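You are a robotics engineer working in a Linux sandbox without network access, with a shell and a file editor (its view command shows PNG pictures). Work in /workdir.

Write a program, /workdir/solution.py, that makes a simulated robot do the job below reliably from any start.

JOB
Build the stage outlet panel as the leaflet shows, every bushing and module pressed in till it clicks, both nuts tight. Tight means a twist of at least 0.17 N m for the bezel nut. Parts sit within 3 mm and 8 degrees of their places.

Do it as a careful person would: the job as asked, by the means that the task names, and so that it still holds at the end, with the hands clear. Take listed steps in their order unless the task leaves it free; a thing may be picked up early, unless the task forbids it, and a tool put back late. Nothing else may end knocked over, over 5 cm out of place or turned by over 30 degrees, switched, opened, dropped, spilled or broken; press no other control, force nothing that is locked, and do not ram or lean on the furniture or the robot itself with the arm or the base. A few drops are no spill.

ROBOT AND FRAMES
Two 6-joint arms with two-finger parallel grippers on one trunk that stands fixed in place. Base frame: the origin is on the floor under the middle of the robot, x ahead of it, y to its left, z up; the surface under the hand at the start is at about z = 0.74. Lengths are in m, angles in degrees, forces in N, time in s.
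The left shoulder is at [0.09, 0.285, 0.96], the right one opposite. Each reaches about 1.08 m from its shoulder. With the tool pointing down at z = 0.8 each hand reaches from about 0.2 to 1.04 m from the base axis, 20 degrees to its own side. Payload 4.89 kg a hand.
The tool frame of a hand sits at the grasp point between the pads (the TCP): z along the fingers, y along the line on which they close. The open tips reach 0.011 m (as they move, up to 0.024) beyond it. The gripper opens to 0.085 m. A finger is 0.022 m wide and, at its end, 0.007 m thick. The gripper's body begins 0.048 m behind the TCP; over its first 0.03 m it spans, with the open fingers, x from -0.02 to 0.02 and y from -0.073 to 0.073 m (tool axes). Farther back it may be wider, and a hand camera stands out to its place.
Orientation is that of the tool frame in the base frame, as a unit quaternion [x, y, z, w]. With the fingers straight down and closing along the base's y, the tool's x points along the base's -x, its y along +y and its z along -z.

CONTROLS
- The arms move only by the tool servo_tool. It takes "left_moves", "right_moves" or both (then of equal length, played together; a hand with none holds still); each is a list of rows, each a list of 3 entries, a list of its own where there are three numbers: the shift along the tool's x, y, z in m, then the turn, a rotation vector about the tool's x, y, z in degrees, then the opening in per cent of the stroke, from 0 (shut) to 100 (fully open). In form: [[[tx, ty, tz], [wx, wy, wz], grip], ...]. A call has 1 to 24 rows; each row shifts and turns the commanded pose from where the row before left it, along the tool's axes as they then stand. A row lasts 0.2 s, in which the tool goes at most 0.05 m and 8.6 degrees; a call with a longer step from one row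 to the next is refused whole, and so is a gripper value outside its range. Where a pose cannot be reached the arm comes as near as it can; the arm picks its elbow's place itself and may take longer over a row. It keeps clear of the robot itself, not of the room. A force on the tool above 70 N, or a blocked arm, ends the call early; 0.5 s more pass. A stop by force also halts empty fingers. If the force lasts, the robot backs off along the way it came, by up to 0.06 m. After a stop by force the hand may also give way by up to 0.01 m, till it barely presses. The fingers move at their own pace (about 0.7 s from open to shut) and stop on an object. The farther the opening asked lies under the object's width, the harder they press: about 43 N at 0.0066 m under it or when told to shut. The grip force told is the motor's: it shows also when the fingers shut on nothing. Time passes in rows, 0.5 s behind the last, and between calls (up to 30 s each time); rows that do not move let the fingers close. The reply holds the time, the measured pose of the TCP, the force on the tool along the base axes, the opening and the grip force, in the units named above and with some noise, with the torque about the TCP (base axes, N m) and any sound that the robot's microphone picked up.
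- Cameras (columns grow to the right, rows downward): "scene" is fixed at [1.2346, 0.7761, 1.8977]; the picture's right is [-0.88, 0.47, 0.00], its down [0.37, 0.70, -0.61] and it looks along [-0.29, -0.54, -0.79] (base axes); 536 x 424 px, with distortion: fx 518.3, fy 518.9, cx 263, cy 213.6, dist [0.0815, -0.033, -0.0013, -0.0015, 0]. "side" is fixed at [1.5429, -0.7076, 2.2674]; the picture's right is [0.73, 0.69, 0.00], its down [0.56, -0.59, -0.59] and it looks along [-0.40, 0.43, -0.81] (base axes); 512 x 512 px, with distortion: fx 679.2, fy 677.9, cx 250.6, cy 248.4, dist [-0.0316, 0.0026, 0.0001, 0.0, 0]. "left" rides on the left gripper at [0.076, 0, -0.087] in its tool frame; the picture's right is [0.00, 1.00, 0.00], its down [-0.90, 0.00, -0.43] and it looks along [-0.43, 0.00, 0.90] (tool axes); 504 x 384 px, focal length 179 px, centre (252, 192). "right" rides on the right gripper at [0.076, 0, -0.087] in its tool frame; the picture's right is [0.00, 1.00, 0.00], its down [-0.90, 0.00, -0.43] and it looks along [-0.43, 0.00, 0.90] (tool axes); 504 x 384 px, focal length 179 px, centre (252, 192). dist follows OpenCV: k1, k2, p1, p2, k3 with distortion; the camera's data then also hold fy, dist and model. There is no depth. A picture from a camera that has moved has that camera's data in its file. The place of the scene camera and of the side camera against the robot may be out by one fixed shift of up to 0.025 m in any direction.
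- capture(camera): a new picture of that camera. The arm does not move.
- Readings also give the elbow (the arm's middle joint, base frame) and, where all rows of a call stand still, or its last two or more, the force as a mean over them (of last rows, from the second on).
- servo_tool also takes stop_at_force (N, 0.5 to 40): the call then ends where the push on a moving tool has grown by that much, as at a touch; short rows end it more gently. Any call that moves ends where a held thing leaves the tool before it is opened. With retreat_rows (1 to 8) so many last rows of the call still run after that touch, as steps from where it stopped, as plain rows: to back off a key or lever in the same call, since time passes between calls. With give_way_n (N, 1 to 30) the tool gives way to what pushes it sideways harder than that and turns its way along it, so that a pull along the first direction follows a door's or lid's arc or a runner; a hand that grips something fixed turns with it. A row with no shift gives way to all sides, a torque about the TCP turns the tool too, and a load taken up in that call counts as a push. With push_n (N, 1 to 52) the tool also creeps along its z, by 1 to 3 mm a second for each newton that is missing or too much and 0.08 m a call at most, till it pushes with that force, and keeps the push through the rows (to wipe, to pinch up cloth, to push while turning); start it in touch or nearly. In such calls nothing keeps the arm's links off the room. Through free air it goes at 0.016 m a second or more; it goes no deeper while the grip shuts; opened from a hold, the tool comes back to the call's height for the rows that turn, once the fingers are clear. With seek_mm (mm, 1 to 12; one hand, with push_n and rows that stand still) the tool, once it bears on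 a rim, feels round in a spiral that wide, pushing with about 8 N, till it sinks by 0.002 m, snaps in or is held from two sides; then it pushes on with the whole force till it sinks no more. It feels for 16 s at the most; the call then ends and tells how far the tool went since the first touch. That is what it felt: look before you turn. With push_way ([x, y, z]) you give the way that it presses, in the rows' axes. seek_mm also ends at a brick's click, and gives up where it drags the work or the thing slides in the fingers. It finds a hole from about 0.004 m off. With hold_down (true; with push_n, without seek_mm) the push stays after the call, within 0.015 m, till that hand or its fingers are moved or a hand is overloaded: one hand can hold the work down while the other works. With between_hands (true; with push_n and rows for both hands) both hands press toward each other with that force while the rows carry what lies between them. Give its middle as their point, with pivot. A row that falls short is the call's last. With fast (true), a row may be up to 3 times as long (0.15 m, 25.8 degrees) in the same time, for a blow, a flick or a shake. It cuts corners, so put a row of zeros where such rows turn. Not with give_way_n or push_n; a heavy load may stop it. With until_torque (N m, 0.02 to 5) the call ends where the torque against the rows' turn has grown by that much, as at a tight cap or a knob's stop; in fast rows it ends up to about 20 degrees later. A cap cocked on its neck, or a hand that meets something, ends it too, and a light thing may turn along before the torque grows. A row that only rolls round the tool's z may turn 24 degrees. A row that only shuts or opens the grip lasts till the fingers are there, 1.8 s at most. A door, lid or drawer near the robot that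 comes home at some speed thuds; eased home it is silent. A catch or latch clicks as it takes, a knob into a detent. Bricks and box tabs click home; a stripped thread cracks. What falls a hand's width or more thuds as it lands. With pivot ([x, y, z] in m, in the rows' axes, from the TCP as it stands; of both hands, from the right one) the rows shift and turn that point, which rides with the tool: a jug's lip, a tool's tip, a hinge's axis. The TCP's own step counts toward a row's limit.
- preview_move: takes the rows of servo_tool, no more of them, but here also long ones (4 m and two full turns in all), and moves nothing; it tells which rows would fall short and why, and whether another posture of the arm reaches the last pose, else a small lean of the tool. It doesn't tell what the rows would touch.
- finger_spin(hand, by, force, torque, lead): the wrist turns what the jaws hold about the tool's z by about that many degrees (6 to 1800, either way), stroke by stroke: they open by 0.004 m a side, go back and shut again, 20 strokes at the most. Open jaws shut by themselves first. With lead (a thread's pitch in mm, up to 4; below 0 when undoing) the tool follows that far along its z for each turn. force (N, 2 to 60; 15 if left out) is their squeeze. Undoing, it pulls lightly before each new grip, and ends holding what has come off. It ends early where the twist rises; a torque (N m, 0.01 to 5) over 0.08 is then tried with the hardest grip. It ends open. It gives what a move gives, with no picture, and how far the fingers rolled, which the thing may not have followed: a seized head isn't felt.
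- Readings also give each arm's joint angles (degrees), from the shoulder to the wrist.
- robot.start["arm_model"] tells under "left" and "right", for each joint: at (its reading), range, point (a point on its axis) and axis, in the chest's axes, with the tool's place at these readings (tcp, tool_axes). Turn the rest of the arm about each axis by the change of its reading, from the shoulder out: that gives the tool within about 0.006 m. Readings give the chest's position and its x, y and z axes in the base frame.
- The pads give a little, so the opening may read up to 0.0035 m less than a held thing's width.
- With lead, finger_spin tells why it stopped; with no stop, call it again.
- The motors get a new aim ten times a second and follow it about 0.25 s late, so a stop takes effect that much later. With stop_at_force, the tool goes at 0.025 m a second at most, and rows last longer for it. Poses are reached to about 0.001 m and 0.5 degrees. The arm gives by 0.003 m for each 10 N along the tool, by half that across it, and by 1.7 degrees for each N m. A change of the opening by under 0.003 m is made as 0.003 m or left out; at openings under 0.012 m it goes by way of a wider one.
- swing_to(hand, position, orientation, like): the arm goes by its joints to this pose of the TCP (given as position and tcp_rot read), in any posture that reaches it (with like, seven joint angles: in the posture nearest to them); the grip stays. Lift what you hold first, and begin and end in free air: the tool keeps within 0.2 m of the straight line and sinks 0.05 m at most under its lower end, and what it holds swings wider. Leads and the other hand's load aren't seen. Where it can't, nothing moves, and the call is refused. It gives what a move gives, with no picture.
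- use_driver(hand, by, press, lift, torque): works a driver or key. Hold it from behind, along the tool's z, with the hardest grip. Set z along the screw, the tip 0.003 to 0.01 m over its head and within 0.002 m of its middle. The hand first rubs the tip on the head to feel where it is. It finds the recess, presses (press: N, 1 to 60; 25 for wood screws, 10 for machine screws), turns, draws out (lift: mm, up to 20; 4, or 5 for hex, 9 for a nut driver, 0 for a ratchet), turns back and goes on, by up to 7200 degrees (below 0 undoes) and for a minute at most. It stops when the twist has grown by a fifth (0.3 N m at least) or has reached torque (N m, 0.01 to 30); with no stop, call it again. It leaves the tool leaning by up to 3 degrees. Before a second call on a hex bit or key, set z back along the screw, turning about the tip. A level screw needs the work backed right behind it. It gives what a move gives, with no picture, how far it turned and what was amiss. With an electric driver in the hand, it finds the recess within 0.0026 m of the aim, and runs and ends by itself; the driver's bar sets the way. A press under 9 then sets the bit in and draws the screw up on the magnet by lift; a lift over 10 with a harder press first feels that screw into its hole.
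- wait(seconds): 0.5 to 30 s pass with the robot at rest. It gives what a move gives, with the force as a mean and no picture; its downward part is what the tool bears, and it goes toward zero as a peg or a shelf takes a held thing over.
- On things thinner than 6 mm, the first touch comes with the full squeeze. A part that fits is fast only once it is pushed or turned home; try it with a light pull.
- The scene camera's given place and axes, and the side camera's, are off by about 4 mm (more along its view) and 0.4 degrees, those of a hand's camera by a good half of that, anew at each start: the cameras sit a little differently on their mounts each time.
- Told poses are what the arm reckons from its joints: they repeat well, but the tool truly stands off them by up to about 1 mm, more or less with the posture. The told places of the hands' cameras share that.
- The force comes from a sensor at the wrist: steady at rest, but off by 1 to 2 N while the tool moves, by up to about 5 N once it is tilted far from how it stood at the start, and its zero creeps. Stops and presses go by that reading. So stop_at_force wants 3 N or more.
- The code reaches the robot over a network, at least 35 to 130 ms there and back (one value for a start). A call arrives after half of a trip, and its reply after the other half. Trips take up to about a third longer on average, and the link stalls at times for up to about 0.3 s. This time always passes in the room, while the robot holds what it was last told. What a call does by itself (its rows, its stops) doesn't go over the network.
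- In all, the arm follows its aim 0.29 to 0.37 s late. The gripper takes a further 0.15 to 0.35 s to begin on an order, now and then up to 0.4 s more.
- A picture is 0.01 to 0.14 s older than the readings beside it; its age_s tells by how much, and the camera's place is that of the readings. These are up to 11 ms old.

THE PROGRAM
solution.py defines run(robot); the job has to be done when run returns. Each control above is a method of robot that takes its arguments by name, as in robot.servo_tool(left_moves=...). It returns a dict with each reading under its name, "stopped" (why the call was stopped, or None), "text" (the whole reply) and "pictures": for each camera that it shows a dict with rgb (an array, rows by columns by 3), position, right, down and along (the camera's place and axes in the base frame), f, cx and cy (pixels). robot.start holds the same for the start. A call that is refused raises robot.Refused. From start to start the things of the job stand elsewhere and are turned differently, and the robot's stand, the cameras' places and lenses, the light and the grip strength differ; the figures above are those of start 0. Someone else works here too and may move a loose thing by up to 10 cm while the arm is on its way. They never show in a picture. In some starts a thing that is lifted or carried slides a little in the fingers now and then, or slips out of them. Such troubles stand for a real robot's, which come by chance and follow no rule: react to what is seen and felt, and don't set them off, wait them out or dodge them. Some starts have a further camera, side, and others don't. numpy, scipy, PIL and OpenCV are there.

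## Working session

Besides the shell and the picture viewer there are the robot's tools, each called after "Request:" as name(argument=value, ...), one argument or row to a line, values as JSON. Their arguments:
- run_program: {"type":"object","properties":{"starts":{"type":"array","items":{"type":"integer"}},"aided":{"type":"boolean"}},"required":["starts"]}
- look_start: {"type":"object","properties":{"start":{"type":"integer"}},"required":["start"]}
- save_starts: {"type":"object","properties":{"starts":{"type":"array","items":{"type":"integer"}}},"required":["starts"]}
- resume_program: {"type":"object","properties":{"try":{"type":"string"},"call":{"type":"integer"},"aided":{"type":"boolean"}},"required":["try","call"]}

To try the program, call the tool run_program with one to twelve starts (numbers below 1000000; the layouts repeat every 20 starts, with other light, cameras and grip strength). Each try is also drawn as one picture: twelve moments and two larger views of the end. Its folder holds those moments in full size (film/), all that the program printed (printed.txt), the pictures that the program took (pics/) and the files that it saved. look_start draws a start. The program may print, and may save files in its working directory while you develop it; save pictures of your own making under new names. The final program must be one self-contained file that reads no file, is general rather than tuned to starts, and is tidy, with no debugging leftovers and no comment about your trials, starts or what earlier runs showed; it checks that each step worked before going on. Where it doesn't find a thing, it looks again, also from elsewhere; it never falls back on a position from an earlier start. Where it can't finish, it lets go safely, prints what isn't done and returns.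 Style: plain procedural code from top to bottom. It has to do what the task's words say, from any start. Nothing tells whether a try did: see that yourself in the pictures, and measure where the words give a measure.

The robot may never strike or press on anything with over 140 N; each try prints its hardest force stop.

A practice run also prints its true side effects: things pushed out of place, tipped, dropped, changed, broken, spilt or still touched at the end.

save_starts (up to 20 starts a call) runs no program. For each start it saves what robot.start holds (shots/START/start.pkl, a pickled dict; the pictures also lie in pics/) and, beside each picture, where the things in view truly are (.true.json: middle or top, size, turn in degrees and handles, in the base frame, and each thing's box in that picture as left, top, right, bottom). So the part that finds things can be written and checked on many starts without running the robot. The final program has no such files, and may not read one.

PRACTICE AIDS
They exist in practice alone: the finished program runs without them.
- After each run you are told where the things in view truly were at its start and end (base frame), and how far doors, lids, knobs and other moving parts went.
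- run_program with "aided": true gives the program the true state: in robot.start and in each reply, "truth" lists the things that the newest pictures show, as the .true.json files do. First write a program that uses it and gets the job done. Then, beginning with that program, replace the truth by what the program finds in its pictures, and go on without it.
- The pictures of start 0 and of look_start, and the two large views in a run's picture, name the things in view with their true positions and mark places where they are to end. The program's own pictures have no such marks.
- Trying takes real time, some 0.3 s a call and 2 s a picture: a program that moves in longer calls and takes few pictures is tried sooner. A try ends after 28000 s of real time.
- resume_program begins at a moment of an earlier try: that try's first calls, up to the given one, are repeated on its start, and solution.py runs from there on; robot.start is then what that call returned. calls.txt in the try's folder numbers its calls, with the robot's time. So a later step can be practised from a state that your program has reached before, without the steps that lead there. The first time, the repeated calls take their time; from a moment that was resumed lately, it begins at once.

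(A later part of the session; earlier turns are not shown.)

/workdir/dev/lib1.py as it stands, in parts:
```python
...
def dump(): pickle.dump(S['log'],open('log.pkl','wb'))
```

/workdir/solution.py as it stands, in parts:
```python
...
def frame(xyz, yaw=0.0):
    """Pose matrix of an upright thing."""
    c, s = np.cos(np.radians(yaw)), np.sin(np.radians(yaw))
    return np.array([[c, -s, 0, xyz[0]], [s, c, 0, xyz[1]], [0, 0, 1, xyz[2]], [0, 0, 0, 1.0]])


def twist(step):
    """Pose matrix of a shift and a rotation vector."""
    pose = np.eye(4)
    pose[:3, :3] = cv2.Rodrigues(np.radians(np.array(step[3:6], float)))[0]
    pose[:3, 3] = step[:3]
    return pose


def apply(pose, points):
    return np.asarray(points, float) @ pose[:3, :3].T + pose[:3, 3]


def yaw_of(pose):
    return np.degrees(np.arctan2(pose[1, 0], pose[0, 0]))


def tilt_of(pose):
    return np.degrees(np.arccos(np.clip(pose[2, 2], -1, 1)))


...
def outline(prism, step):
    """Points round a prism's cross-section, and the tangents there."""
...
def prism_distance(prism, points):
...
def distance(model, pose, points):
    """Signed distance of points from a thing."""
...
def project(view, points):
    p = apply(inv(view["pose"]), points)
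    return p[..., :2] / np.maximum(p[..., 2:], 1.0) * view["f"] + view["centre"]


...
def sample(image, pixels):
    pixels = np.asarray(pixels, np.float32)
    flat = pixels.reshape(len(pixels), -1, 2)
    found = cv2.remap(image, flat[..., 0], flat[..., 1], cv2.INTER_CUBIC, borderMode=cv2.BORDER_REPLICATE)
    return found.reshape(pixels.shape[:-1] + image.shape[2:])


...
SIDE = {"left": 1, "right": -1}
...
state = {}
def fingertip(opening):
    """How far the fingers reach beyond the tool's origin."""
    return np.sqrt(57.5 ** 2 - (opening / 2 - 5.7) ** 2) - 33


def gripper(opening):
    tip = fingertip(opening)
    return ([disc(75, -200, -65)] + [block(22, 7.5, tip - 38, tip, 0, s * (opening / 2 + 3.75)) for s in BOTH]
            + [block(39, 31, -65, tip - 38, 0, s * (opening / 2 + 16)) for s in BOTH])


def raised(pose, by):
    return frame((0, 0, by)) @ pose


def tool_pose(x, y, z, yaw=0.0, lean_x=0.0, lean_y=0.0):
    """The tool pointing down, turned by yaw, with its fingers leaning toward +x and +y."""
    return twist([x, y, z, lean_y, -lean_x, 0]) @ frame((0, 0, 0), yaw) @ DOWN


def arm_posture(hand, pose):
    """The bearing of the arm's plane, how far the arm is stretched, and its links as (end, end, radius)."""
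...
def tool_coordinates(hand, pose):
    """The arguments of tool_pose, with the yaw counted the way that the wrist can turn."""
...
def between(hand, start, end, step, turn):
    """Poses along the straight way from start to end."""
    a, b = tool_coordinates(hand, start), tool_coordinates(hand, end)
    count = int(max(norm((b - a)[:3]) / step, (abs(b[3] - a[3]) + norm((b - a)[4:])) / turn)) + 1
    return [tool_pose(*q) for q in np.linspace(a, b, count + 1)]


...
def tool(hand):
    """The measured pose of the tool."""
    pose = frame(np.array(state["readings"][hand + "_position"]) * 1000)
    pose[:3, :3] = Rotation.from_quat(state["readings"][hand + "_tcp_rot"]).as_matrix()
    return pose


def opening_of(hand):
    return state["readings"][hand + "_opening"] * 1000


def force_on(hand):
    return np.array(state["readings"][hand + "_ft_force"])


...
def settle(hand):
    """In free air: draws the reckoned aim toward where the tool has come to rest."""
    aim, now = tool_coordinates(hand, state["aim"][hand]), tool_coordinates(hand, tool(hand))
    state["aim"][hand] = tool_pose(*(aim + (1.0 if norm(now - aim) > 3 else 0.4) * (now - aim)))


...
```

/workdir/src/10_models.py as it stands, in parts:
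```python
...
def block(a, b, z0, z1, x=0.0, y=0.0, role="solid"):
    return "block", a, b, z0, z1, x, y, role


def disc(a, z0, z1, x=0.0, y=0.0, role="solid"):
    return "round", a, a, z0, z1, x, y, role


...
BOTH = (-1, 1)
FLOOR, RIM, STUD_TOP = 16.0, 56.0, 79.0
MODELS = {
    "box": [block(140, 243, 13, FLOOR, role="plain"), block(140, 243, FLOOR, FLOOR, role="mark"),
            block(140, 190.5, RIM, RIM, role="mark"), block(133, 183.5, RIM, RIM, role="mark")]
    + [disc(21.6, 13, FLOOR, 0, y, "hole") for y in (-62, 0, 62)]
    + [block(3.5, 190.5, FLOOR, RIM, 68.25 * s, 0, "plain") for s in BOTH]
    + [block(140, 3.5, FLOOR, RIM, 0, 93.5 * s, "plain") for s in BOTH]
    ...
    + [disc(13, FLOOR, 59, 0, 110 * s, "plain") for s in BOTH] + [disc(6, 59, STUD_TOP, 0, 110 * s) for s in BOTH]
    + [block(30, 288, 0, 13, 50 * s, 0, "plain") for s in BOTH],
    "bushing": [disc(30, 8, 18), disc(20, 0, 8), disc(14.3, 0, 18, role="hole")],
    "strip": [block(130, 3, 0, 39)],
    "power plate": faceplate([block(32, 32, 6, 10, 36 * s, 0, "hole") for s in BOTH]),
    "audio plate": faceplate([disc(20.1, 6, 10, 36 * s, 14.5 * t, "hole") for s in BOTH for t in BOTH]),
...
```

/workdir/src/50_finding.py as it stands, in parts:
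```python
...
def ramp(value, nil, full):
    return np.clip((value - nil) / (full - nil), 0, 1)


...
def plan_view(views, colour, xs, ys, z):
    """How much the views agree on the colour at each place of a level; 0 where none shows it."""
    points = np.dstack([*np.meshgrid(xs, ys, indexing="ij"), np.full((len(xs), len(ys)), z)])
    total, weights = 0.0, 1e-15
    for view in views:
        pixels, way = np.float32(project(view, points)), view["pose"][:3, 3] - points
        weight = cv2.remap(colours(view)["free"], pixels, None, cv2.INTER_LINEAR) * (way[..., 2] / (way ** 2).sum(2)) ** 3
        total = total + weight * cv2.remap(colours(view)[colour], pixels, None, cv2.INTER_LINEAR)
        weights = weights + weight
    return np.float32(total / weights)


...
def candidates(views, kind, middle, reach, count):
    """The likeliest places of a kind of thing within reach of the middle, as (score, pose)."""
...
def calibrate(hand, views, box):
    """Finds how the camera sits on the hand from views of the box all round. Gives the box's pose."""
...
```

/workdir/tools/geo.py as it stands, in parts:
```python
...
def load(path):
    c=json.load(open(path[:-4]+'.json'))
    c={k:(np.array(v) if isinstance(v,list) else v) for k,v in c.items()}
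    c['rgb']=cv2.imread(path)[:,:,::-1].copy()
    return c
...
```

```bash
cd /workdir && python3 - <<'EOF'
s=open('src/50_finding.py').read()
s=s.replace('''    """How much the views agree on the colour at each place of a level; 0 where none shows it."""''','''    """How much the views agree on the colour at each place of a level. Where none shows it, anything may be."""''')
s=s.replace("total, weights = 0.0, 1e-15","total, weights = 1e-15 * (colour == \"any\"), 1e-15")
open('src/50_finding.py','w').write(s)
s=open('src/10_models.py').read()
s=s.replace('''for s in BOTH],
}
''','''for s in BOTH],
    "leaflet": [block(305, 420, -8, 0, -152.5)],
}
''',1) if False else s.replace('''    "rack":''','''    "leaflet": [block(305, 420, -8, 0, -152.5)],
    "rack":''')
s+='''# Where the fingers may take a thing: x, y, the pads' lowest z, the tool's yaw and the width there.
RIB = [(0, 0, 11.5, yaw, 7.5 if yaw % 180 else 40) for yaw in range(0, 360, 90)]
HOLDS = {
    "bushing": [(0, 0, 9.3, 0, 30)],
    "strip": [(0, 0, 22, yaw, 3) for yaw in (0, 180)],
    "power plate": RIB, "audio plate": RIB, "data plate": RIB,
    "power module": [(0, 0, 23.3, yaw, 38) for yaw in range(0, 360, 90)],
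    "audio module": [(0, 0, 23.3, yaw, 25) for yaw in range(0, 360, 15)],
    "data module": [(0, 0, 23.3, yaw, 27 if yaw % 180 else 23) for yaw in range(0, 360, 90)],
    "bezel": [(x, 0, 1.5, yaw, 18) for x in (-69, 69) for yaw in (90, 270)],
    "nut": [(0, 0, 2, 0, 22.3)],
}
# The turns that leave a thing as it was.
ALIKE = {"bushing": range(0, 360, 15), "nut": range(0, 360, 15), "strip": (0, 180)}
# How far a thing goes into its place from the first touch.
DEPTHS = {"bushing": 8, "strip": 32, "power plate": 6, "audio plate": 6, "data plate": 6, "power module": 22,
          "audio module": 22, "data module": 22, "bezel": 19, "nut": 9}


'''
open('src/10_models.py','w').write(s)
EOF
cat > src/60_planning.py <<'EOF'
# ------------------------------------------------------------------ planning

def skin(model, step):
    """Points over a model's surface, for checking what it would touch."""
    points = []
    for prism in model:
        if prism[7] in ("solid", "plain"):
            ring = outline(prism, step if max(prism[1:3]) < 30 else 2 * step)[0]
            if prism[0] == "block":
                ring = np.vstack([ring] + [[prism[5] + s * prism[1] / 2, prism[6] + t * prism[2] / 2] for s in BOTH for t in BOTH])
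            for z in np.linspace(prism[3], prism[4], 2 + min(5, int((prism[4] - prism[3]) / 6))):
                points.append(np.c_[ring, np.full(len(ring), z)])
    return np.vstack(points)


def hand_skin(opening):
    return skin(gripper(opening) + [block(36, 42, -110, -76, 78)], 4.0)


def room(points, skip=None):
    """How far the points keep from the table and from everything known on it, up to 30."""
    gap = min(30, points[:, 2].min() - state["table"])
    for thing in state["things"]:
        if thing is not skip:
            model = MODELS[thing["kind"]]
            local = apply(inv(thing["pose"]), points)
            bounds = np.max([[abs(p[5]) + p[1] / 2, abs(p[6]) + p[2] / 2, p[4]] for p in model], axis=0) + gap
            near = (abs(local[:, :2]) < bounds[:2]).all(1) & (local[:, 2] < bounds[2])
            if near.any():
                gap = min(gap, distance(model, thing["pose"], points[near]).min())
    return gap


def strain(hand, pose):
    """How awkward a pose is for the arm; infinite where it is out of reach or too near the leaflet."""
    bearing, stretch, links = arm_posture(hand, pose)
    turn = abs(tool_coordinates(hand, pose)[3] - bearing)
    if stretch > 808 or turn > 165 or min(b[2] - radius for _, b, radius in links) < state["table"] + 70:
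        return np.inf
    gap = 99
    for leaflet in things("leaflet"):
        points = np.linspace([link[0] for link in links], [link[1] for link in links], 20)
        gaps = distance(MODELS["leaflet"], leaflet["pose"], points.reshape(-1, 3)).reshape(20, -1)
        gap = (gaps - [link[2] for link in links]).min()
    return np.inf if gap < 42 else 2 * ramp(stretch, 760, 808) + 3 * ramp(gap, 90, 42) + ramp(turn, 60, 165)


def things(kind):
    return [thing for thing in state["things"] if thing["kind"] == kind]


def holds(kind):
    """The ways to hold a kind of thing, as (the tool's pose in the thing's frame, width, pitch)."""
    found = []
    for x, y, z, yaw, width in HOLDS[kind]:
        for pitch in (0, 8, -8, 15, -15, 22, -22, 30, -30, 38, -38, 46, -46):
            # A pitched pad reaches lowest at one corner, so that corner is brought nearer to the middle.
            shift = np.clip(pitch / 4, -5, 5)
            lift = (11 - abs(shift)) * np.sin(np.radians(abs(pitch)))
            pose = frame((x, y, z + lift), yaw) @ tool_pose(0, 0, 0, 0, pitch) @ frame((-shift, 0, -fingertip(width)))
            found.append((pose, width, pitch))
    return found


def hold_cost(hand, thing, pose, hold, margin):
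    """The cost of a hold on a thing that stands at a pose, and the best of the poses that are alike."""
    grasp, width, pitch = hold
    best, points = (np.inf, pose), hand_skin(width + 2 * margin)
    for turn in ALIKE.get(thing["kind"], [0]):
        at = pose @ frame((0, 0, 0), turn) @ grasp
        cost = abs(pitch) / 15 + strain(hand, at) / 2 if at[2, 2] < -0.5 else np.inf
        if cost < best[0]:
            cost += strain(hand, raised(at, max(30, state["table"] + STUD_TOP + 15 - pose[2, 3]))) / 2
        if cost < best[0]:
            gap = room(apply(raised(at, 3), points), thing)
            cost += np.inf if gap < 1 else 4 * ramp(gap, 4, 1)
        if cost < best[0]:
            best = cost, pose @ frame((0, 0, 0), turn)
    return best


def plan_carry(thing, start, end, upright=False):
    """The best hand and hold to take a thing from one pose to another: (cost, hand, hold, start, end)."""
    best = np.inf, None, None, start, end
    for hold in holds(thing["kind"]):
        for hand in SIDE:
            if 2 * abs(hold[2]) / 15 < best[0] and not (upright and hold[2]):
                late, there = hold_cost(hand, thing, end, hold, 2)
                if late < best[0]:
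                    early, here = hold_cost(hand, thing, start, hold, 4)
                    if early + late < best[0]:
                        best = early + late, hand, hold, here, there
    return best


def free_spots(thing, yaw):
    """Places on the table where a thing can be set down for a new hold, the roomiest first."""
    box, points = things("box")[0]["pose"], skin(MODELS[thing["kind"]], 8.0)
    spots = [frame((box[0, 3] + x, box[1, 3] + y, state["table"]), yaw)
             for x in range(-180, 60, 30) for y in range(-400, 401, 40)]
    others = np.vstack([apply(t["pose"], skin(MODELS[t["kind"]], 8.0)) for t in state["things"] if t is not thing])
    others = others[others[:, 2] < state["table"] + 60]
    half = abs(points[:, :2]).max(0)
    spots = [s for s in spots if (abs(apply(inv(s), others)[:, :2]) - half).max(1).min() > 22
             and (abs(apply(inv(box), s[:3, 3])[:2]) > (70, 120)).any()]
    return sorted(spots, key=lambda s: norm(s[:3, 3] - thing["pose"][:3, 3]) + 2 * norm(s[:3, 3] - box[:3, 3]))


def plan(thing, goal):
    """The next carry on a thing's way to its goal, and whether it ends there."""
    upright = thing["kind"] == "nut"
    direct = plan_carry(thing, thing["pose"], goal, upright)
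    best = direct[0], direct, True
    if direct[0] > 10:
        for spot in free_spots(thing, yaw_of(goal))[:30:2]:
            first = plan_carry(thing, thing["pose"], spot)
            if first[0] + 2 < best[0]:
                cost = first[0] + plan_carry(thing, spot, goal, upright)[0] + 2
                best = min(best, (cost, first, False), key=lambda option: option[0])
    return best[1], best[2]


def travel(hand, goal, opening=None):
    """Takes the tool to a pose over everything in the way, with the other arm out of the way."""
    if state["active"] not in (hand, None):
        park(state["active"])
    state["active"] = hand
    start, held = state["aim"][hand], state["held"]
    points = hand_skin(max(opening or 0, opening_of(hand)))
    if held:
        points = np.vstack([points, apply(held["in hand"], skin(MODELS[held["kind"]], 5.0))])
    for via in ([], [tool_pose(790, 220 * SIDE[hand], 0)]):
        for level in min(start[2, 3], goal[2, 3]) + np.arange(0, 400, 15):
            way = [raised(pose, max(0, level - pose[2, 3])) for pose in [start] + via + [goal]]
            poses = [pose for a, b in zip(way, way[1:]) for pose in between(hand, a, b, 12, 8)]
            need = min(10, 2 + 0.1 * norm(goal[:2, 3] - start[:2, 3]))
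            if all(room(apply(p, points), held) > need for p in poses) and all(strain(hand, p) < np.inf for p in poses[1:-1]):
                stopped = move(hand, *way, goal, opening=opening, step=25 if held else 45, still=2)
                settle(hand)
                if stopped or norm(tool(hand)[:3, 3] - goal[:3, 3]) > 6:
                    raise Trouble("the %s arm did not get where it was sent" % hand)
                return
    raise Trouble("the %s arm has no clear way" % hand)


def park(hand):
    state["active"] = hand
    travel(hand, tool_pose(700, 450 * SIDE[hand], 1060))
    state["active"] = None


class Trouble(Exception):
    pass


EOF
cat > src/70_steps.py <<'EOF'
# ------------------------------------------------------------------ looking

COUNTS = {"bezel": 1, "strip": 2, "power plate": 1, "audio plate": 1, "data plate": 1, "power module": 2,
          "data module": 2, "nut": 2, "bushing": 3, "audio module": 4}


def look_from(hand, x, y, z, yaw=0, lean_x=0, lean_y=0):
    """A picture from near a pose given as for the left hand; the right hand takes its mirror image."""
    side = SIDE[hand]
    for aside in range(0, 200, 15):
        pose = tool_pose(x, side * (y + aside), z + aside / 3, side * yaw, lean_x, side * lean_y)
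        if strain(hand, pose) < 3.5 and room(apply(pose, hand_skin(85))) > 20:
            break
    travel(hand, pose, 85)
    return look(hand)


def is_vacant(kind, pose, skip=None):
    """Whether no other known thing takes up that place."""
    points = apply(pose, skin(MODELS[kind][:1], 5.0) * [0.7, 0.7, 1])
    for other in state["things"]:
        if other is not skip and (kind, other["kind"]) != ("strip", "rack"):
            prism = MODELS[other["kind"]][0]
            flat = frame(other["pose"][:3, 3], yaw_of(other["pose"]))
            if prism_distance(prism[:3] + (-99, 199) + prism[5:], apply(inv(flat), points)).min() < 0:
                return False
    return True


def survey():
    """Finds the leaflet and the box, calibrates both cameras on the box and lists the parts."""
    views = []
    for hand in SIDE:
        move(hand, raised(tool(hand), max(0, 1120 - tool(hand)[2, 3])), tool_pose(740, 330 * SIDE[hand], 1100), still=2)
        views.append(look(hand))
    foot = candidates(views, "leaflet", (560, 0, state["table"]), (130, 250), 1)[0][1]
    state["things"].append({"kind": "leaflet", "pose": foot @ twist([100, 0, 5, 0, 60, 0])})
    for hand in ("right", "left"):
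        round_box = [look_from(hand, 820, 80, 960)]
        score, box = candidates(round_box, "box", (850, 0, state["table"]), (150, 200), 1)[0]
        if not things("box"):
            state["things"].append({"kind": "box", "pose": box})
        x, y, z = box[0, 3], SIDE[hand] * box[1, 3], box[2, 3] + 140
        for place in ((x - 15, y + 90, z, 90), (x + 5, y + 50, z, 0, 12), (x - 15, y + 20, z, -90, 0, -25),
                      (x - 65, y + 40, z, -150), (x - 15, y + 20, z, -150, 25, -10)):
            round_box.append(look_from(hand, *place))
        state["box"][hand] = calibrate(hand, round_box, box)
        views += round_box[:3] + [look_from(hand, *place) for place in (
            (960, 300, 920, 0, 12), (830, 330, 930), (690, 330, 930), (760, 120, 930))]
    state["table"] = np.mean([box[2, 3] for box in state["box"].values()])
    things("box")[0]["pose"] = state["box"]["left"]
    for kind, count in COUNTS.items():
        for score, pose in candidates(views[2:], kind, (850, 0, state["table"]), (330, 560), count + 12):
            if score > 0.35 and len(things(kind)) < count and is_vacant(kind, pose):
                pose = raised(pose, 6 * (kind == "strip"))
                near = sorted(views[2:], key=lambda view: norm(view["pose"][:3, 3] - pose[:3, 3]))[:4]
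                state["things"].append({"kind": kind, "pose": fit(near, MODELS[kind], pose, (3, 3, 0, 0, 0, 3))[0]})
    strips = [strip["pose"] for strip in things("strip")]
    state["things"].append({"kind": "rack", "pose": frame(np.mean(strips, axis=0)[:3, 3] - [0, 0, 6], yaw_of(strips[0]))})


def around(thing):
    """The models and poses of the things near one."""
    return [(MODELS[t["kind"]], t["pose"]) for t in state["things"]
            if t is not thing and norm(t["pose"][:3, 3] - thing["pose"][:3, 3]) < 200]


MARKS = {
    "power module": (-1, MODELS["power module"][2:]),
    "data module": (-1, [block(6, 12.3, 0, 40, 0.5), block(3, 5, 0, 40, 4.5)]),
    "audio module": (1, [disc(2.7, 0, 40, x, y) for x, y in ((-1.5, -3.8), (-1.5, 3.8), (3.8, 0))]),
}


def read_face(view, kind, pose):
    """Turns a module's pose to agree with the marks on its face."""
    sign, marks = MARKS[kind]
    steps = np.arange(-12, 12.1, 0.25)
    grid = np.dstack([*np.meshgrid(steps, steps, indexing="ij"), np.full((len(steps),) * 2, 32.5)])
    face = sample(view["rgb"][..., 2 if kind == "data module" else 0].astype(np.float32), project(view, apply(pose, grid)))
    grid = grid[6:-6, 6:-6]
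    within = np.float32(ramp(norm(grid[..., :2], axis=2), 7.5, 6.5) if kind == "audio module" else norm(grid[..., :2], axis=2) < 10.5)
    turns, scores = np.arange(-180, 180, {"audio module": 1, "power module": 90, "data module": 180}[kind]), []
    for turn in turns:
        points = apply(frame((0, 0, 0), -turn), grid.reshape(-1, 3))
        drawn = np.max([ramp(prism_distance(mark, points), 0.7, -0.7) for mark in marks], axis=0).reshape(within.shape)
        drawn = (drawn - np.average(drawn, weights=within)) * within
        scores.append(cv2.matchTemplate(face, np.float32(sign * drawn / norm(drawn)), cv2.TM_CCORR).max())
    return pose @ frame((0, 0, 0), turns[np.argmax(scores)])


def locate(thing, views):
    """Brings a loose thing's pose up to date. Tells whether it was found where it was expected."""
    kind, model = thing["kind"], MODELS[thing["kind"]]
    spreads = (2, 2, 0.3, 0, 0, 0 if model[0][0] == "round" else 3)
    if kind == "strip":
        spreads = (2, 2, 0.3, 2, 0, 3)
    pose, share = fit(views, model, thing["pose"], spreads, around(thing))
    if share > 0.5 and norm(pose[:3, 3] - thing["pose"][:3, 3]) < 4:
        thing["pose"] = pose
        return True
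    return False


def search(hand, thing):
    """Looks round for a thing that is not where it was."""
    kind, (x, y) = thing["kind"], thing["pose"][:2, 3]
    views = []
    for dx, dy in ((40, 0), (-40, 40), (90, -30)):
        views.append(look_from(hand, min(x + dx, 900), SIDE[hand] * y + dy, 940, 0, 10))
        for score, pose in candidates(views, kind, (x, y, state["table"]), (150, 150), 8):
            if score > 0.45 and is_vacant(kind, pose, thing):
                thing["pose"] = fit(views, MODELS[kind], pose, (3, 3, 0, 0, 0, 3))[0]
                return
    raise Trouble("a %s is not to be found" % kind)


# ------------------------------------------------------------------ handling

def viewpoint(hand, at, thing, opening):
    """A pose like the one given from which the camera looks along the fingers at the thing."""
    model = MODELS[thing["kind"]]
    middle = apply(inv(at) @ thing["pose"], [0, 0, model[0][4]])
    for shift in (76, 55, 35, 15, 0):
        for back in max(40, max(model[0][1:3]) - 40) + np.arange(0, 100, 15):
            pose = at @ frame(middle - [shift, 0, back])
            if room(apply(pose, hand_skin(opening))) > 10 and strain(hand, pose) < np.inf:
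                return pose
    return raised(at, 40)


def pick(thing, hand, hold):
    """Takes a thing and lifts it a little. Tells whether the hand has it."""
    kind, (grasp, width, _) = thing["kind"], hold
    travel(hand, viewpoint(hand, thing["pose"] @ grasp, thing, width + 8), max(width + 8, 14))
    views = [look(hand)]
    if not locate(thing, views):
        search(hand, thing)
        return False
    if kind in MARKS:
        before, thing["pose"] = thing["pose"], read_face(views[0], kind, thing["pose"])
        if abs(yaw_of(inv(before) @ thing["pose"])) > 10:
            return False
    top = max(p[4] for p in MODELS[kind]) - HOLDS[kind][0][2]
    travel(hand, raised(thing["pose"] @ grasp, top + 6))
    views.append(look(hand))
    if not (locate(thing, views[1:]) and locate(thing, views)):
        search(hand, thing)
        return False
    if move(hand, thing["pose"] @ grasp, step=5, still=1, stop_at_force=8):
        move(hand, raised(tool(hand), 30))
        return False
    move(hand, opening=max(0, width - 9), still=2)
    thing["in hand"] = inv(tool(hand)) @ thing["pose"]
    # The fingers have centred it.
    thing["in hand"][1, 3] = inv(grasp)[1, 3]
    if abs(opening_of(hand) - width + 1) > 3:
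        move(hand, opening=width + 8, still=2)
        move(hand, raised(tool(hand), top + 10))
        return False
    state["held"] = thing
    move(hand, raised(state["aim"][hand], 20), step=10, still=1)
    settle(hand)
    return check_hold(hand, look(hand))


def check_hold(hand, view):
    """Measures how the held thing sits in the fingers. Tells whether it is still there."""
    thing = state["held"]
    model = MODELS[thing["kind"]]
    if opening_of(hand) < state["grip"][hand] * 0.85 + 1.2:
        state["held"] = None
        return False
    thing["pose"] = view["tool"] @ thing["in hand"]
    pose, share = fit([view], model, thing["pose"], (0.7, 0.7, 0.15, 0.7, 0.7, 0 if model[0][0] == "round" else 1.5), around(thing))
    thing["pose"], thing["in hand"] = pose, inv(view["tool"]) @ pose
    view["covers"].append((model, pose))
    return True


def carry_to(hand, pose, **options):
    return move(hand, pose @ inv(state["held"]["in hand"]), **options)


def height_over(hand, goal):
    return (tool(hand) @ state["held"]["in hand"])[2, 3] - goal[2, 3]


def release(hand, width):
    thing = state["held"]
    thing["pose"] = tool(hand) @ thing["in hand"]
    move(hand, opening=max(13, width + 4), still=2)
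    state["held"] = None
    move(hand, raised(state["aim"][hand], 25), step=8, still=1)
    settle(hand)


def insert(hand, thing, base, place):
    """Puts the held thing into its place on another. Tells whether it went in."""
    kind, depth = thing["kind"], DEPTHS[thing["kind"]]
    if base["kind"] == "box":
        base["pose"] = state["box"][hand]
    views = []
    for height in (30, 3):
        travel(hand, raised(base["pose"] @ place, depth + height) @ inv(thing["in hand"]))
        views.append(look(hand))
        if not check_hold(hand, views[-1]):
            return False
        base["pose"] = fit(views, MODELS[base["kind"]], base["pose"], (1, 1, 0.2, 0, 0, 0.5), around(base))[0]
    goal = base["pose"] @ place
    offsets = [(0, 0)] + [(r * np.cos(t), r * np.sin(t)) for r in (0.7, 1.4, 2.1)
                          for t in np.linspace(0, 2 * np.pi, int(r * 9), endpoint=False)]
    for x, y in offsets:
        aim = goal @ frame((x, y, 0))
        carry_to(hand, raised(aim, depth + 2), still=1)
        settle(hand)
        carry_to(hand, raised(aim, depth - 4), step=1.5, still=1)
        if height_over(hand, goal) < depth - 2.2 or kind == "nut":
            break
    else:
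        return False
    if kind == "nut":
        raise Trouble("nut")
    carry_to(hand, raised(aim, -1), step=3, still=1)
    if kind == "bushing" or kind in MARKS:
        state["heard"] = ""
        for _ in range(9):
            move(hand, raised(state["aim"][hand], -3), step=3, still=1)
            if "snap" in state["heard"] or force_on(hand)[2] > 48:
                break
        move(hand, tool(hand), step=5, still=1)
    return True


def mount(kind, base, place):
    """Takes a loose thing of a kind to its place on another."""
    for _ in range(6):
        goal = base["pose"] @ place
        loose = [t for t in things(kind) if not t.get("placed")]
        thing = min(loose, key=lambda t: plan_carry(t, t["pose"], goal)[0] + norm(t["pose"][:3, 3] - goal[:3, 3]) / 100)
        (cost, hand, hold, start, end), last = plan(thing, goal)
        if hand is None:
            raise Trouble("no hold on the " + kind)
        thing["pose"] = start
        if not pick(thing, hand, hold):
            continue
        if not last:
            travel(hand, raised(end, 15) @ inv(thing["in hand"]))
            if check_hold(hand, look(hand)):
                carry_to(hand, raised(end, -0.5), step=4, still=1)
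                release(hand, hold[1])
                thing["pose"] = end
        elif insert(hand, thing, base, inv(base["pose"]) @ end):
            release(hand, hold[1])
            thing["placed"] = True
            thing["pose"] = frame((*thing["pose"][:2, 3], (base["pose"] @ place)[2, 3]), yaw_of(thing["pose"]))
            locate(thing, [look(hand)])
            return thing
        elif state["held"]:
            raise Trouble("the %s does not go in" % kind)
    raise Trouble("the %s is not in" % kind)


def run(robot):
    state.update({"robot": robot, "readings": dict(robot.start), "heard": "", "things": [], "table": 740.0, "box": {},
                  "table colour": {}, "held": None, "active": None, "grip": {hand: 100.0 for hand in SIDE},
                  "mount": {hand: np.eye(4) for hand in SIDE}})
    state["aim"] = {hand: tool(hand) for hand in SIDE}
    survey()
    build()


def build():
    box = things("box")[0]
    for y in (62, -62, 0):
        mount("bushing", box, frame((0, y, FLOOR - 8)))
    for y in (31, -31):
        mount("strip", box, frame((0, y, FLOOR)))
    for kind, y in (("data plate", 62), ("audio plate", 0), ("power plate", -62)):
        mount(kind, box, frame((0, y, RIM - 6)))
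    for x in (36, -36):
        for y in (-14.5, 14.5):
            mount("audio module", things("audio plate")[0], frame((x, y, -12)))
    for name in ("data", "power"):
        for x in (36, -36):
            mount(name + " module", things(name + " plate")[0], frame((x, 0, -12)))
    mount("bezel", box, frame((0, 0, RIM + 4)))
    for y in (-110, 110):
        mount("nut", box, frame((0, y, RIM + 14)))
EOF
cat > dev/log.py <<'EOF'


# ================= development logging (not part of the final program)
import pickle as _pk, time as _time, traceback as _tb, sys as _sys, base64 as _b64, zlib as _zl
np.set_printoptions(precision=1,suppress=True,linewidth=200)
_D={'n':0,'views':[],'log':[],'snaps':{},'lines':[],'step':0}
_NAMES={'cable bushing':'bushing','barrier strip':'strip','power faceplate':'power plate','audio faceplate':'audio plate','data faceplate':'data plate','panel bezel':'bezel'}
def _p(*a): _D['lines'].append(' '.join(str(x) for x in a))
def _ps(T): return f"{T[:3,3]} y{yaw_of(T):.1f} t{tilt_of(T):.1f}"
def _six(T): return np.r_[T[:3,3],Rotation.from_matrix(T[:3,:3]).as_rotvec(degrees=True)]
def _truth(kind,pose):
    h=max(p[4] for p in MODELS[kind])/2; c=apply(pose,[0,0,h])
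    ts=[t for t in state['readings'].get('truth') or [] if _NAMES.get(t['name'],t['name'])==kind]
    if not ts: return ''
    t=min(ts,key=lambda t:norm(np.array(t['centre'])*1000-c))
    return f" TRUE-est {np.array(t['centre'])*1000-c} yaw {t['yaw']-(0 if kind=='strip' else 90)} tilt {t['tilt']}"
_note=note
def note(r):
    _D['n']+=1; _D['log'].append({k:v for k,v in r.items() if k!='pictures'}|{'n':_D['n']})
    return _note(r)
_KNOWN=('t:','left_','right_','chest','left joints allow','right joints allow')
def _line(tag,hand):
    r=state['readings']; extra=[l for l in r['text'].split('\n') if not l.startswith(_KNOWN)]
    q=tool_coordinates(hand,tool(hand)); e=q-tool_coordinates(hand,state['aim'][hand]); held=state['held']
    _p(f"  #{_D['n']} t{r['t']} {tag} {hand[0]} {q} e{e[:3]} F{force_on(hand)} T{r[hand+'_wrist_torque']} op {opening_of(hand):.1f}/{r[hand+'_grip_force']}",*extra,_truth(held['kind'],tool(hand)@held['in hand']) if held else '')
_move=move
def move(hand,*a,**k):
    o=_move(hand,*a,**k); _line(_sys._getframe(1).f_code.co_name,hand); return o
_look=look
def look(hand):
    v=_look(hand); v['n']=_D['n']
    _D['views'].append({k:v[k] for k in ('hand','told','pose','f','tool','opening','n')}|{'truth':state['readings'].get('truth'),'things':[dict(t) for t in state['things']],'held':state['held'] and dict(state['held'])})
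    return v
_fit=fit
def fit(views,model,pose,*a,**k):
    T,q=_fit(views,model,pose,*a,**k); kind=([n for n in MODELS if MODELS[n] is model]+['?'])[0]
    who=_sys._getframe(1).f_code.co_name
    _p(f"    fit/{who} {kind} {[v.get('n') for v in views]} {_ps(T)} d{_six(inv(pose)@T)} q{q:.2f}"+(_truth(kind,T) if kind!='?' else ''))
    _D.setdefault('fits',[]).append((who,kind,[v.get('n') for v in views],pose,T,q))
    return T,q
_plan=plan
def plan(thing,*a,**k):
    t0=_time.time(); o=_plan(thing,*a,**k); c=o[0]
    _p(f"PLAN {thing['kind']} at {_ps(thing['pose'])} cost {c[0]:.1f} {c[1]} last {o[1]} ({_time.time()-t0:.1f}s)",*([f"w{c[2][1]} pitch {c[2][2]}",tool_coordinates(c[1],c[3]@c[2][0]),tool_coordinates(c[1],c[4]@c[2][0])] if c[1] else []))
    return o
_mount=mount
def mount(kind,*a,**k):
    _D['step']+=1
    if _D['step']<_D.get('from',0): return True
    if _D['step']>_LAST: raise KeyboardInterrupt
    _D['snaps'][_D['step']]=(_D['n'],_pk.dumps({k:v for k,v in state.items() if k not in('robot','readings')}))
    _p(f"=== step {_D['step']} {kind} at call {_D['n']} real {_time.time()-_D['t0']:.0f}s")
    return _mount(kind,*a,**k)
_run=run
def run(robot):
    _D['t0']=_time.time()
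    try:
        if _RESUME:
            _D['from'],_D['n'],s=_pk.loads(_zl.decompress(_b64.b64decode(_RESUME)))
            state.update(_pk.loads(s)); state.update(robot=robot,readings=dict(robot.start))
            (globals().get('experiment') or build)()
        else: _run(robot)
    except KeyboardInterrupt: pass
    except Exception as e:
        _p(_tb.format_exc()); print('EXC',repr(e),'step',_D['step'])
    _p(f"END real {_time.time()-_D['t0']:.0f}s")
    open('log.txt','w').write('\n'.join(_D['lines'])+'\n'); _D['state']={k:v for k,v in state.items() if k not in('robot','readings')}
    _pk.dump(_D,open('log.pkl','wb'))
EOF
cat > tools/mk.py <<'EOF'
"""mk.py [final] [resume=RUNDIR:STEP] [last=N] [extra=file]"""
import sys,glob,pickle,base64,zlib
o=dict((a.split('=')+[1])[:2] for a in sys.argv[1:])
s=''.join(open(f).read() for f in sorted(glob.glob('/workdir/src/*.py')))
if 'final' not in o:
    r=''
    if 'resume' in o:
        d,step=o['resume'].split(':'); D=pickle.load(open(glob.glob(f'/workdir/runs/{d}*/log.pkl')[0],'rb'))
        n,st=(D['n'],pickle.dumps(D['state'])) if step=='end' else D['snaps'][int(step)]
        r=base64.b64encode(zlib.compress(pickle.dumps((D['step'] if step=='end' else int(step),n,st)))).decode(); print('resume at call',n)
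    s+=open('/workdir/dev/log.py').read()+f"_RESUME={r!r}\n_LAST={o.get('last',99)}\n"
    if 'extra' in o: s+=open(o['extra']).read()
open('/workdir/solution.py','w').write(s); compile(s,'solution.py','exec')
EOF
python3 tools/mk.py
```

```text
(no output)
```

Request:
run_program(
  starts=[0],
  aided=true,
)

```text
start 0: the program ran to its end; ended at 744 s after 459 calls; force stops 0; side effects: op nut1 is still touched; picture: runs/009_start0/film.png
truly, at the start (base frame, m): barrier strip middle [0.935, -0.275, 0.765], turned 90.0 degrees; barrier strip middle [0.895, -0.275, 0.765], turned 90.0 degrees; power faceplate middle [0.875, 0.294, 0.751], turned 86.0 degrees; audio faceplate middle [0.927, 0.426, 0.751], turned 122.0 degrees; data faceplate middle [0.934, 0.185, 0.751], turned 76.0 degrees; panel bezel middle [0.762, -0.283, 0.745], turned 85.0 degrees; cable bushing middle [0.682, 0.051, 0.749], turned 59.0 degrees; cable bushing middle [0.72, -0.024, 0.749], turned 120.0 degrees; cable bushing middle [0.743, 0.094, 0.749], turned 113.0 degrees; power module middle [0.732, 0.158, 0.756], turned 92.0 degrees; power module middle [0.675, 0.185, 0.756], turned 90.0 degrees; audio module middle [0.803, 0.184, 0.756], turned 108.0 degrees; audio module middle [0.769, 0.239, 0.756], turned 93.0 degrees; audio module middle [0.668, 0.261, 0.756], turned 60.0 degrees; audio module middle [0.756, 0.315, 0.756], turned 83.0 degrees; data module middle [0.819, 0.398, 0.756], turned 106.0 degrees
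truly, at the end (base frame, m): barrier strip middle [0.865, -0.03, 0.775], turned 0.0 degrees; barrier strip middle [0.865, 0.031, 0.776], turned 0.0 degrees; power faceplate middle [0.864, -0.062, 0.801], turned 90.0 degrees; audio faceplate middle [0.866, 0.001, 0.801], turned 90.0 degrees; data faceplate middle [0.864, 0.062, 0.801], turned 90.0 degrees; panel bezel middle [0.865, 0.001, 0.805], turned 90.0 degrees; cable bushing middle [0.865, 0.0, 0.757], turned 164.0 degrees; cable bushing middle [0.865, -0.062, 0.757], turned 59.0 degrees; cable bushing middle [0.865, 0.062, 0.757], turned 22.0 degrees; power module middle [0.9, -0.062, 0.795], turned 90.0 degrees; power module middle [0.828, -0.062, 0.795], turned 91.0 degrees; audio module middle [0.902, -0.014, 0.795], turned 91.0 degrees; audio module middle [0.902, 0.015, 0.795], turned 91.0 degrees; audio module middle [0.83, 0.015, 0.795], turned 90.0 degrees; audio module middle [0.83, -0.014, 0.795], turned 90.0 degrees; data module middle [0.9, 0.062, 0.795], turned 90.0 degrees
EXC Trouble('nut') step 18
```

```bash
cd /workdir; grep -E "^(===|PLAN|END)|heard|stopped" runs/009_start0/log.txt | cut -c1-210
```

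```text
=== step 1 bushing at call 47 real 69s
PLAN bushing at [743.2  93.3 739.2] y0.0 t0.0 cost 1.4 left last True (0.2s) w30 pitch 0 [743.2  93.3 772.2   0.    0.    0. ] [865.2  60.6 780.9 -90.1   0.    0. ]
  #66 t128.1 insert l [865.1  60.5 780.7 -90.3   0.2   0.4] e[ 0.2  0.5 13. ] F[-5.   5.2 22.8] T[-0.03, 0.14, 0.06] op 29.5/42.2 heard: snap  TRUE-est [-0.3  1.1  0. ] yaw -68.0 tilt 0
=== step 2 bushing at call 70 real 100s
PLAN bushing at [719.  -25.1 739.2] y-0.0 t0.0 cost 1.7 right last True (0.2s) w30 pitch -8 [720.2 -25.8 773.5 -30.   -6.9   4. ] [865.  -64.9 782.3 -90.1   0.    8. ]
  #90 t165.3 insert r [864.9 -62.9 781.3 -90.5   0.1   8.5] e[ 0.4 -0.7 12.8] F[-6.5 -3.  23.6] T[-0.23, 0.16, -0.01] op 30.0/35.4 heard: snap  TRUE-est [-0.   0.2  1.3] yaw -30.0 tilt 0
=== step 3 bushing at call 94 real 128s
PLAN bushing at [681.6  50.4 739.2] y0.0 t0.0 cost 3.0 left last True (0.4s) w30 pitch -15 [684.1  50.4 774.3   0.  -15.   -0. ] [864.1   2.9 782.  104.8   3.8 -14.5]
  #114 t205.6 insert l [864.5   1.8 782.7 104.3   4.2 -15.4] e[ 0.   0.3 12.8] F[-6.2  3.2 19.7] T[-0.12, 0.38, -0.06] op 30.0/42.5 heard: snap  TRUE-est [-0.   0.9  0.1] yaw 74.0 tilt 0
=== step 4 strip at call 118 real 159s
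PLAN strip at [ 894.5 -274.7  745.2] y-90.0 t0.0 cost 3.5 right last True (0.2s) w3 pitch 15 [ 894.5 -277.4  793.6   90.     0.    15. ] [862.4  30.  804.4  -0.1  15.   -0. ]
  #126 t228.1 pick r [ 894.9 -277.   813.3   89.8    0.    15. ] e[0. 0. 0.] F[-0.5  0.9 -0.7] T[-0.07, -0.06, -0.03] op 0.0/34.7 stopped in row 4 (right hand): the held thing left the tool; the commanded pose 
PLAN strip at [ 894.5 -274.3  745.2] y89.9 t0.1 cost 3.5 right last True (0.2s) w3 pitch 15 [ 894.6 -277.   793.6   89.9   -0.1   15. ] [862.4  30.  804.4  -0.1  15.   -0. ]
=== step 5 strip at call 145 real 194s
PLAN strip at [ 934.9 -274.5  745.2] y-90.1 t0.0 cost 2.5 right last True (0.1s) w3 pitch 8 [ 934.9 -275.9  792.8   89.9    0.     8. ] [863.5 -30.9 802.3  -0.1   8.   -0. ]
=== step 6 data plate at call 163 real 219s
PLAN data plate at [934.9 183.1 739.2] y-14.4 t0.0 cost 2.0 left last True (0.1s) w40 pitch 15 [932.7 183.7 775.5 -14.4  14.5  -3.7] [862.9  62.4 824.8  -0.1  15.   -0. ]
=== step 7 audio plate at call 182 real 240s
PLAN audio plate at [927.9 425.9 739.2] y31.6 t0.0 cost 2.2 left last True (0.1s) w40 pitch 8 [926.9 425.3 774.7  31.6   6.8   4.2] [863.9  -0.6 825.6   0.    8.    0. ]
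=== step 8 power plate at call 200 real 264s
PLAN power plate at [875.  293.3 739.2] y-3.7 t0.0 cost 4.4 left last True (0.2s) w40 pitch 22 [871.1 293.5 775.9  -3.7  22.   -1.4] [861.  -63.1 826.4   0.1  22.    0. ]
=== step 9 audio module at call 218 real 286s
PLAN audio module at [803.2 184.3 739.2] y0.0 t0.0 cost 3.3 left last True (0.7s) w25 pitch 22 [801.  188.1 789.  -60.   11.  -19.1] [899.1 -10.9 827.7 -59.7  11.1 -19. ]
PLAN audio module at [804.  182.6 739.1] y18.0 t0.0 cost 3.7 left last True (0.7s) w25 pitch 15 [801.6 183.8 788.5 -27.   13.4  -6.8] [899.4 -12.9 827.4 -44.7  10.7 -10.5]
  #238 t403.1 insert l [898.7 -12.8 827.2 -44.5  10.8 -10.7] e[ 0.4 -0.1  9.6] F[ 1.3  0.8 14.2] T[-0.17, 0.17, -0.06] op 24.4/42.3 heard: snap  TRUE-est [-1.4  1.1  0.9] yaw 1.0 tilt 0
=== step 10 audio module at call 242 real 328s
PLAN audio module at [768.9 239.3 739.2] y0.0 t0.0 cost 4.1 left last True (0.8s) w25 pitch 30 [765.  246.  788.9 -60.   15.  -26. ] [897.   20.8 827.9 -59.9  15.1 -25.9]
  #261 t439.1 insert l [897.4  19.9 829.3 -60.4  14.6 -25.4] e[ 0.1  0.4 13.9] F[-4.5  3.5 22.7] T[-0.44, 0.18, -0.12] op 24.4/41.4 heard: snap  TRUE-est [ 0.3  1.1 -0.6] yaw 0.0 tilt 0
=== step 11 audio module at call 265 real 361s
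PLAN audio module at [756.1 313.9 739.2] y0.0 t0.0 cost 1.1 left last True (0.4s) w25 pitch 8 [755.1 314.9 787.9 -45.    5.7  -5.7] [827.1 -13.8 827.  -45.4   5.6  -5.7]
  #285 t475.1 insert l [827.2 -12.8 826.9 -44.9   6.   -5.7] e[ 1.2  0.1 15.4] F[-2.1  2.8 25.5] T[-0.2, 0.26, -0.03] op 24.4/42.3 heard: snap  TRUE-est [-1.5  1.6  0.9] yaw 0.0 tilt 0
=== step 12 audio module at call 289 real 398s
PLAN audio module at [667.3 259.6 739.2] y0.0 t0.0 cost 1.9 left last True (0.8s) w25 pitch 0 [667.3 259.6 786.6 -75.    0.    0. ] [828.4  14.3 825.8 -75.2   0.    0. ]
PLAN audio module at [668.2 259.7 739.1] y-30.0 t0.0 cost 1.9 left last True (0.7s) w25 pitch -8 [668.9 260.9 787.8  60.   -4.   -6.9] [828.4  15.7 827.   89.8  -0.   -8. ]
  #309 t516.1 insert l [828.8  15.7 826.   90.1   0.1  -8.4] e[ 0.3 -0.4  9.2] F[-3.9  3.1 16.1] T[-0.05, 0.33, -0.03] op 24.8/41.7 heard: snap  TRUE-est [-0.1  0.4  0.2] yaw 0.0 tilt 0
=== step 13 data module at call 313 real 436s
PLAN data module at [820.2 397.8 739.2] y14.3 t0.0 cost 2.0 left last True (0.1s) w23 pitch 15 [817.6 397.1 788.7  14.3  14.5   3.7] [898.1  61.4 827.5   0.2  15.    0. ]
  #332 t549.5 insert l [898.4  61.4 827.6   0.2  15.5   0. ] e[ 0.6  0.  13. ] F[-0.7  4.1 18.4] T[-0.14, 0.35, -0.06] op 22.8/42.2 heard: snap  TRUE-est [-1.3  0.4  0.7] yaw 0.0 tilt 0
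=== step 14 data module at call 336 real 467s
PLAN data module at [607.4 252.8 739.2] y-9.9 t0.0 cost 3.6 left last True (0.2s) w27 pitch -15 [607.9 255.4 788.5  80.1  -2.6 -14.8] [828.5  64.  827.3  90.2   0.  -15. ]
  #355 t582.3 insert l [828.5  63.5 827.8  90.7   0.  -15.2] e[-0.3  0.5 12.9] F[-5.1  2.6 21.8] T[-0.11, 0.18, -0.06] op 26.7/34.5 heard: snap  TRUE-est [71.9  0.5  0.9] yaw 0.0 tilt 0
=== step 15 power module at call 359 real 497s
PLAN power module at [732.1 157.1 739.2] y3.3 t0.0 cost 3.6 right last True (0.1s) w38 pitch 8 [730.8 157.  786.7   3.3   8.    0.5] [899.5 -62.3 825.7   0.1   8.    0. ]
  #381 t624.5 insert r [899.3 -61.5 824.4   0.3   9.2  -0.2] e[ 0.9 -0.1 17.6] F[-5.9 -2.9 30.2] T[-0.09, 0.32, 0.01] op 37.9/42.8 heard: snap  TRUE-est [-1.4 -0.8  2.5] yaw 0.0 tilt 0
=== step 16 power module at call 385 real 532s
PLAN power module at [674.9 183.3 739.2] y-0.5 t0.0 cost 1.6 right last True (0.1s) w38 pitch 0 [674.9 183.3 785.4  -0.5   0.    0. ] [828.3 -61.4 823.9   0.2   0.    0. ]
  #406 t659.7 insert r [828.1 -62.  823.3   1.3   1.3   0.2] e[ 0.6 -0.  17.9] F[-5.4 -5.1 32.2] T[0.08, 0.32, -0.01] op 37.9/34.7 heard: snap  TRUE-est [-0.5 -0.4  2.2] yaw 1.0 tilt 0
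=== step 17 bezel at call 410 real 566s
PLAN bezel at [ 761.7 -283.1  739.2] y-4.6 t0.0 cost 3.0 right last True (0.2s) w18 pitch 0 [ 692.9 -277.6  765.1   85.4    0.     0. ] [795.6  -0.6 825.8  90.2   0.    0. ]
=== step 18 nut at call 428 real 591s
PLAN nut at [1002.8 -276.3  739.2] y0.0 t0.0 cost 3.3 right last False (4.5s) w22.3 pitch 22 [ 998.5 -277.4  767.8   15.    21.3    5.7] [ 800.9 -281.6  767.8   29.9   19.1   11. ]
PLAN nut at [ 804.7 -279.4  739.2] y29.9 t0.0 cost 0.1 right last True (0.0s) w22.3 pitch 0 [ 804.7 -279.4  765.4   29.9    0.     0. ] [ 864.5 -109.4  834.8   -0.1    0.     0. ]
PLAN nut at [ 801.7 -282.1  739.2] y-0.0 t0.0 cost 0.1 right last True (0.0s) w22.3 pitch 0 [ 801.7 -282.1  765.4   -0.     0.     0. ] [ 864.5 -109.4  834.8   -0.1    0.     0. ]
END real 639s
```

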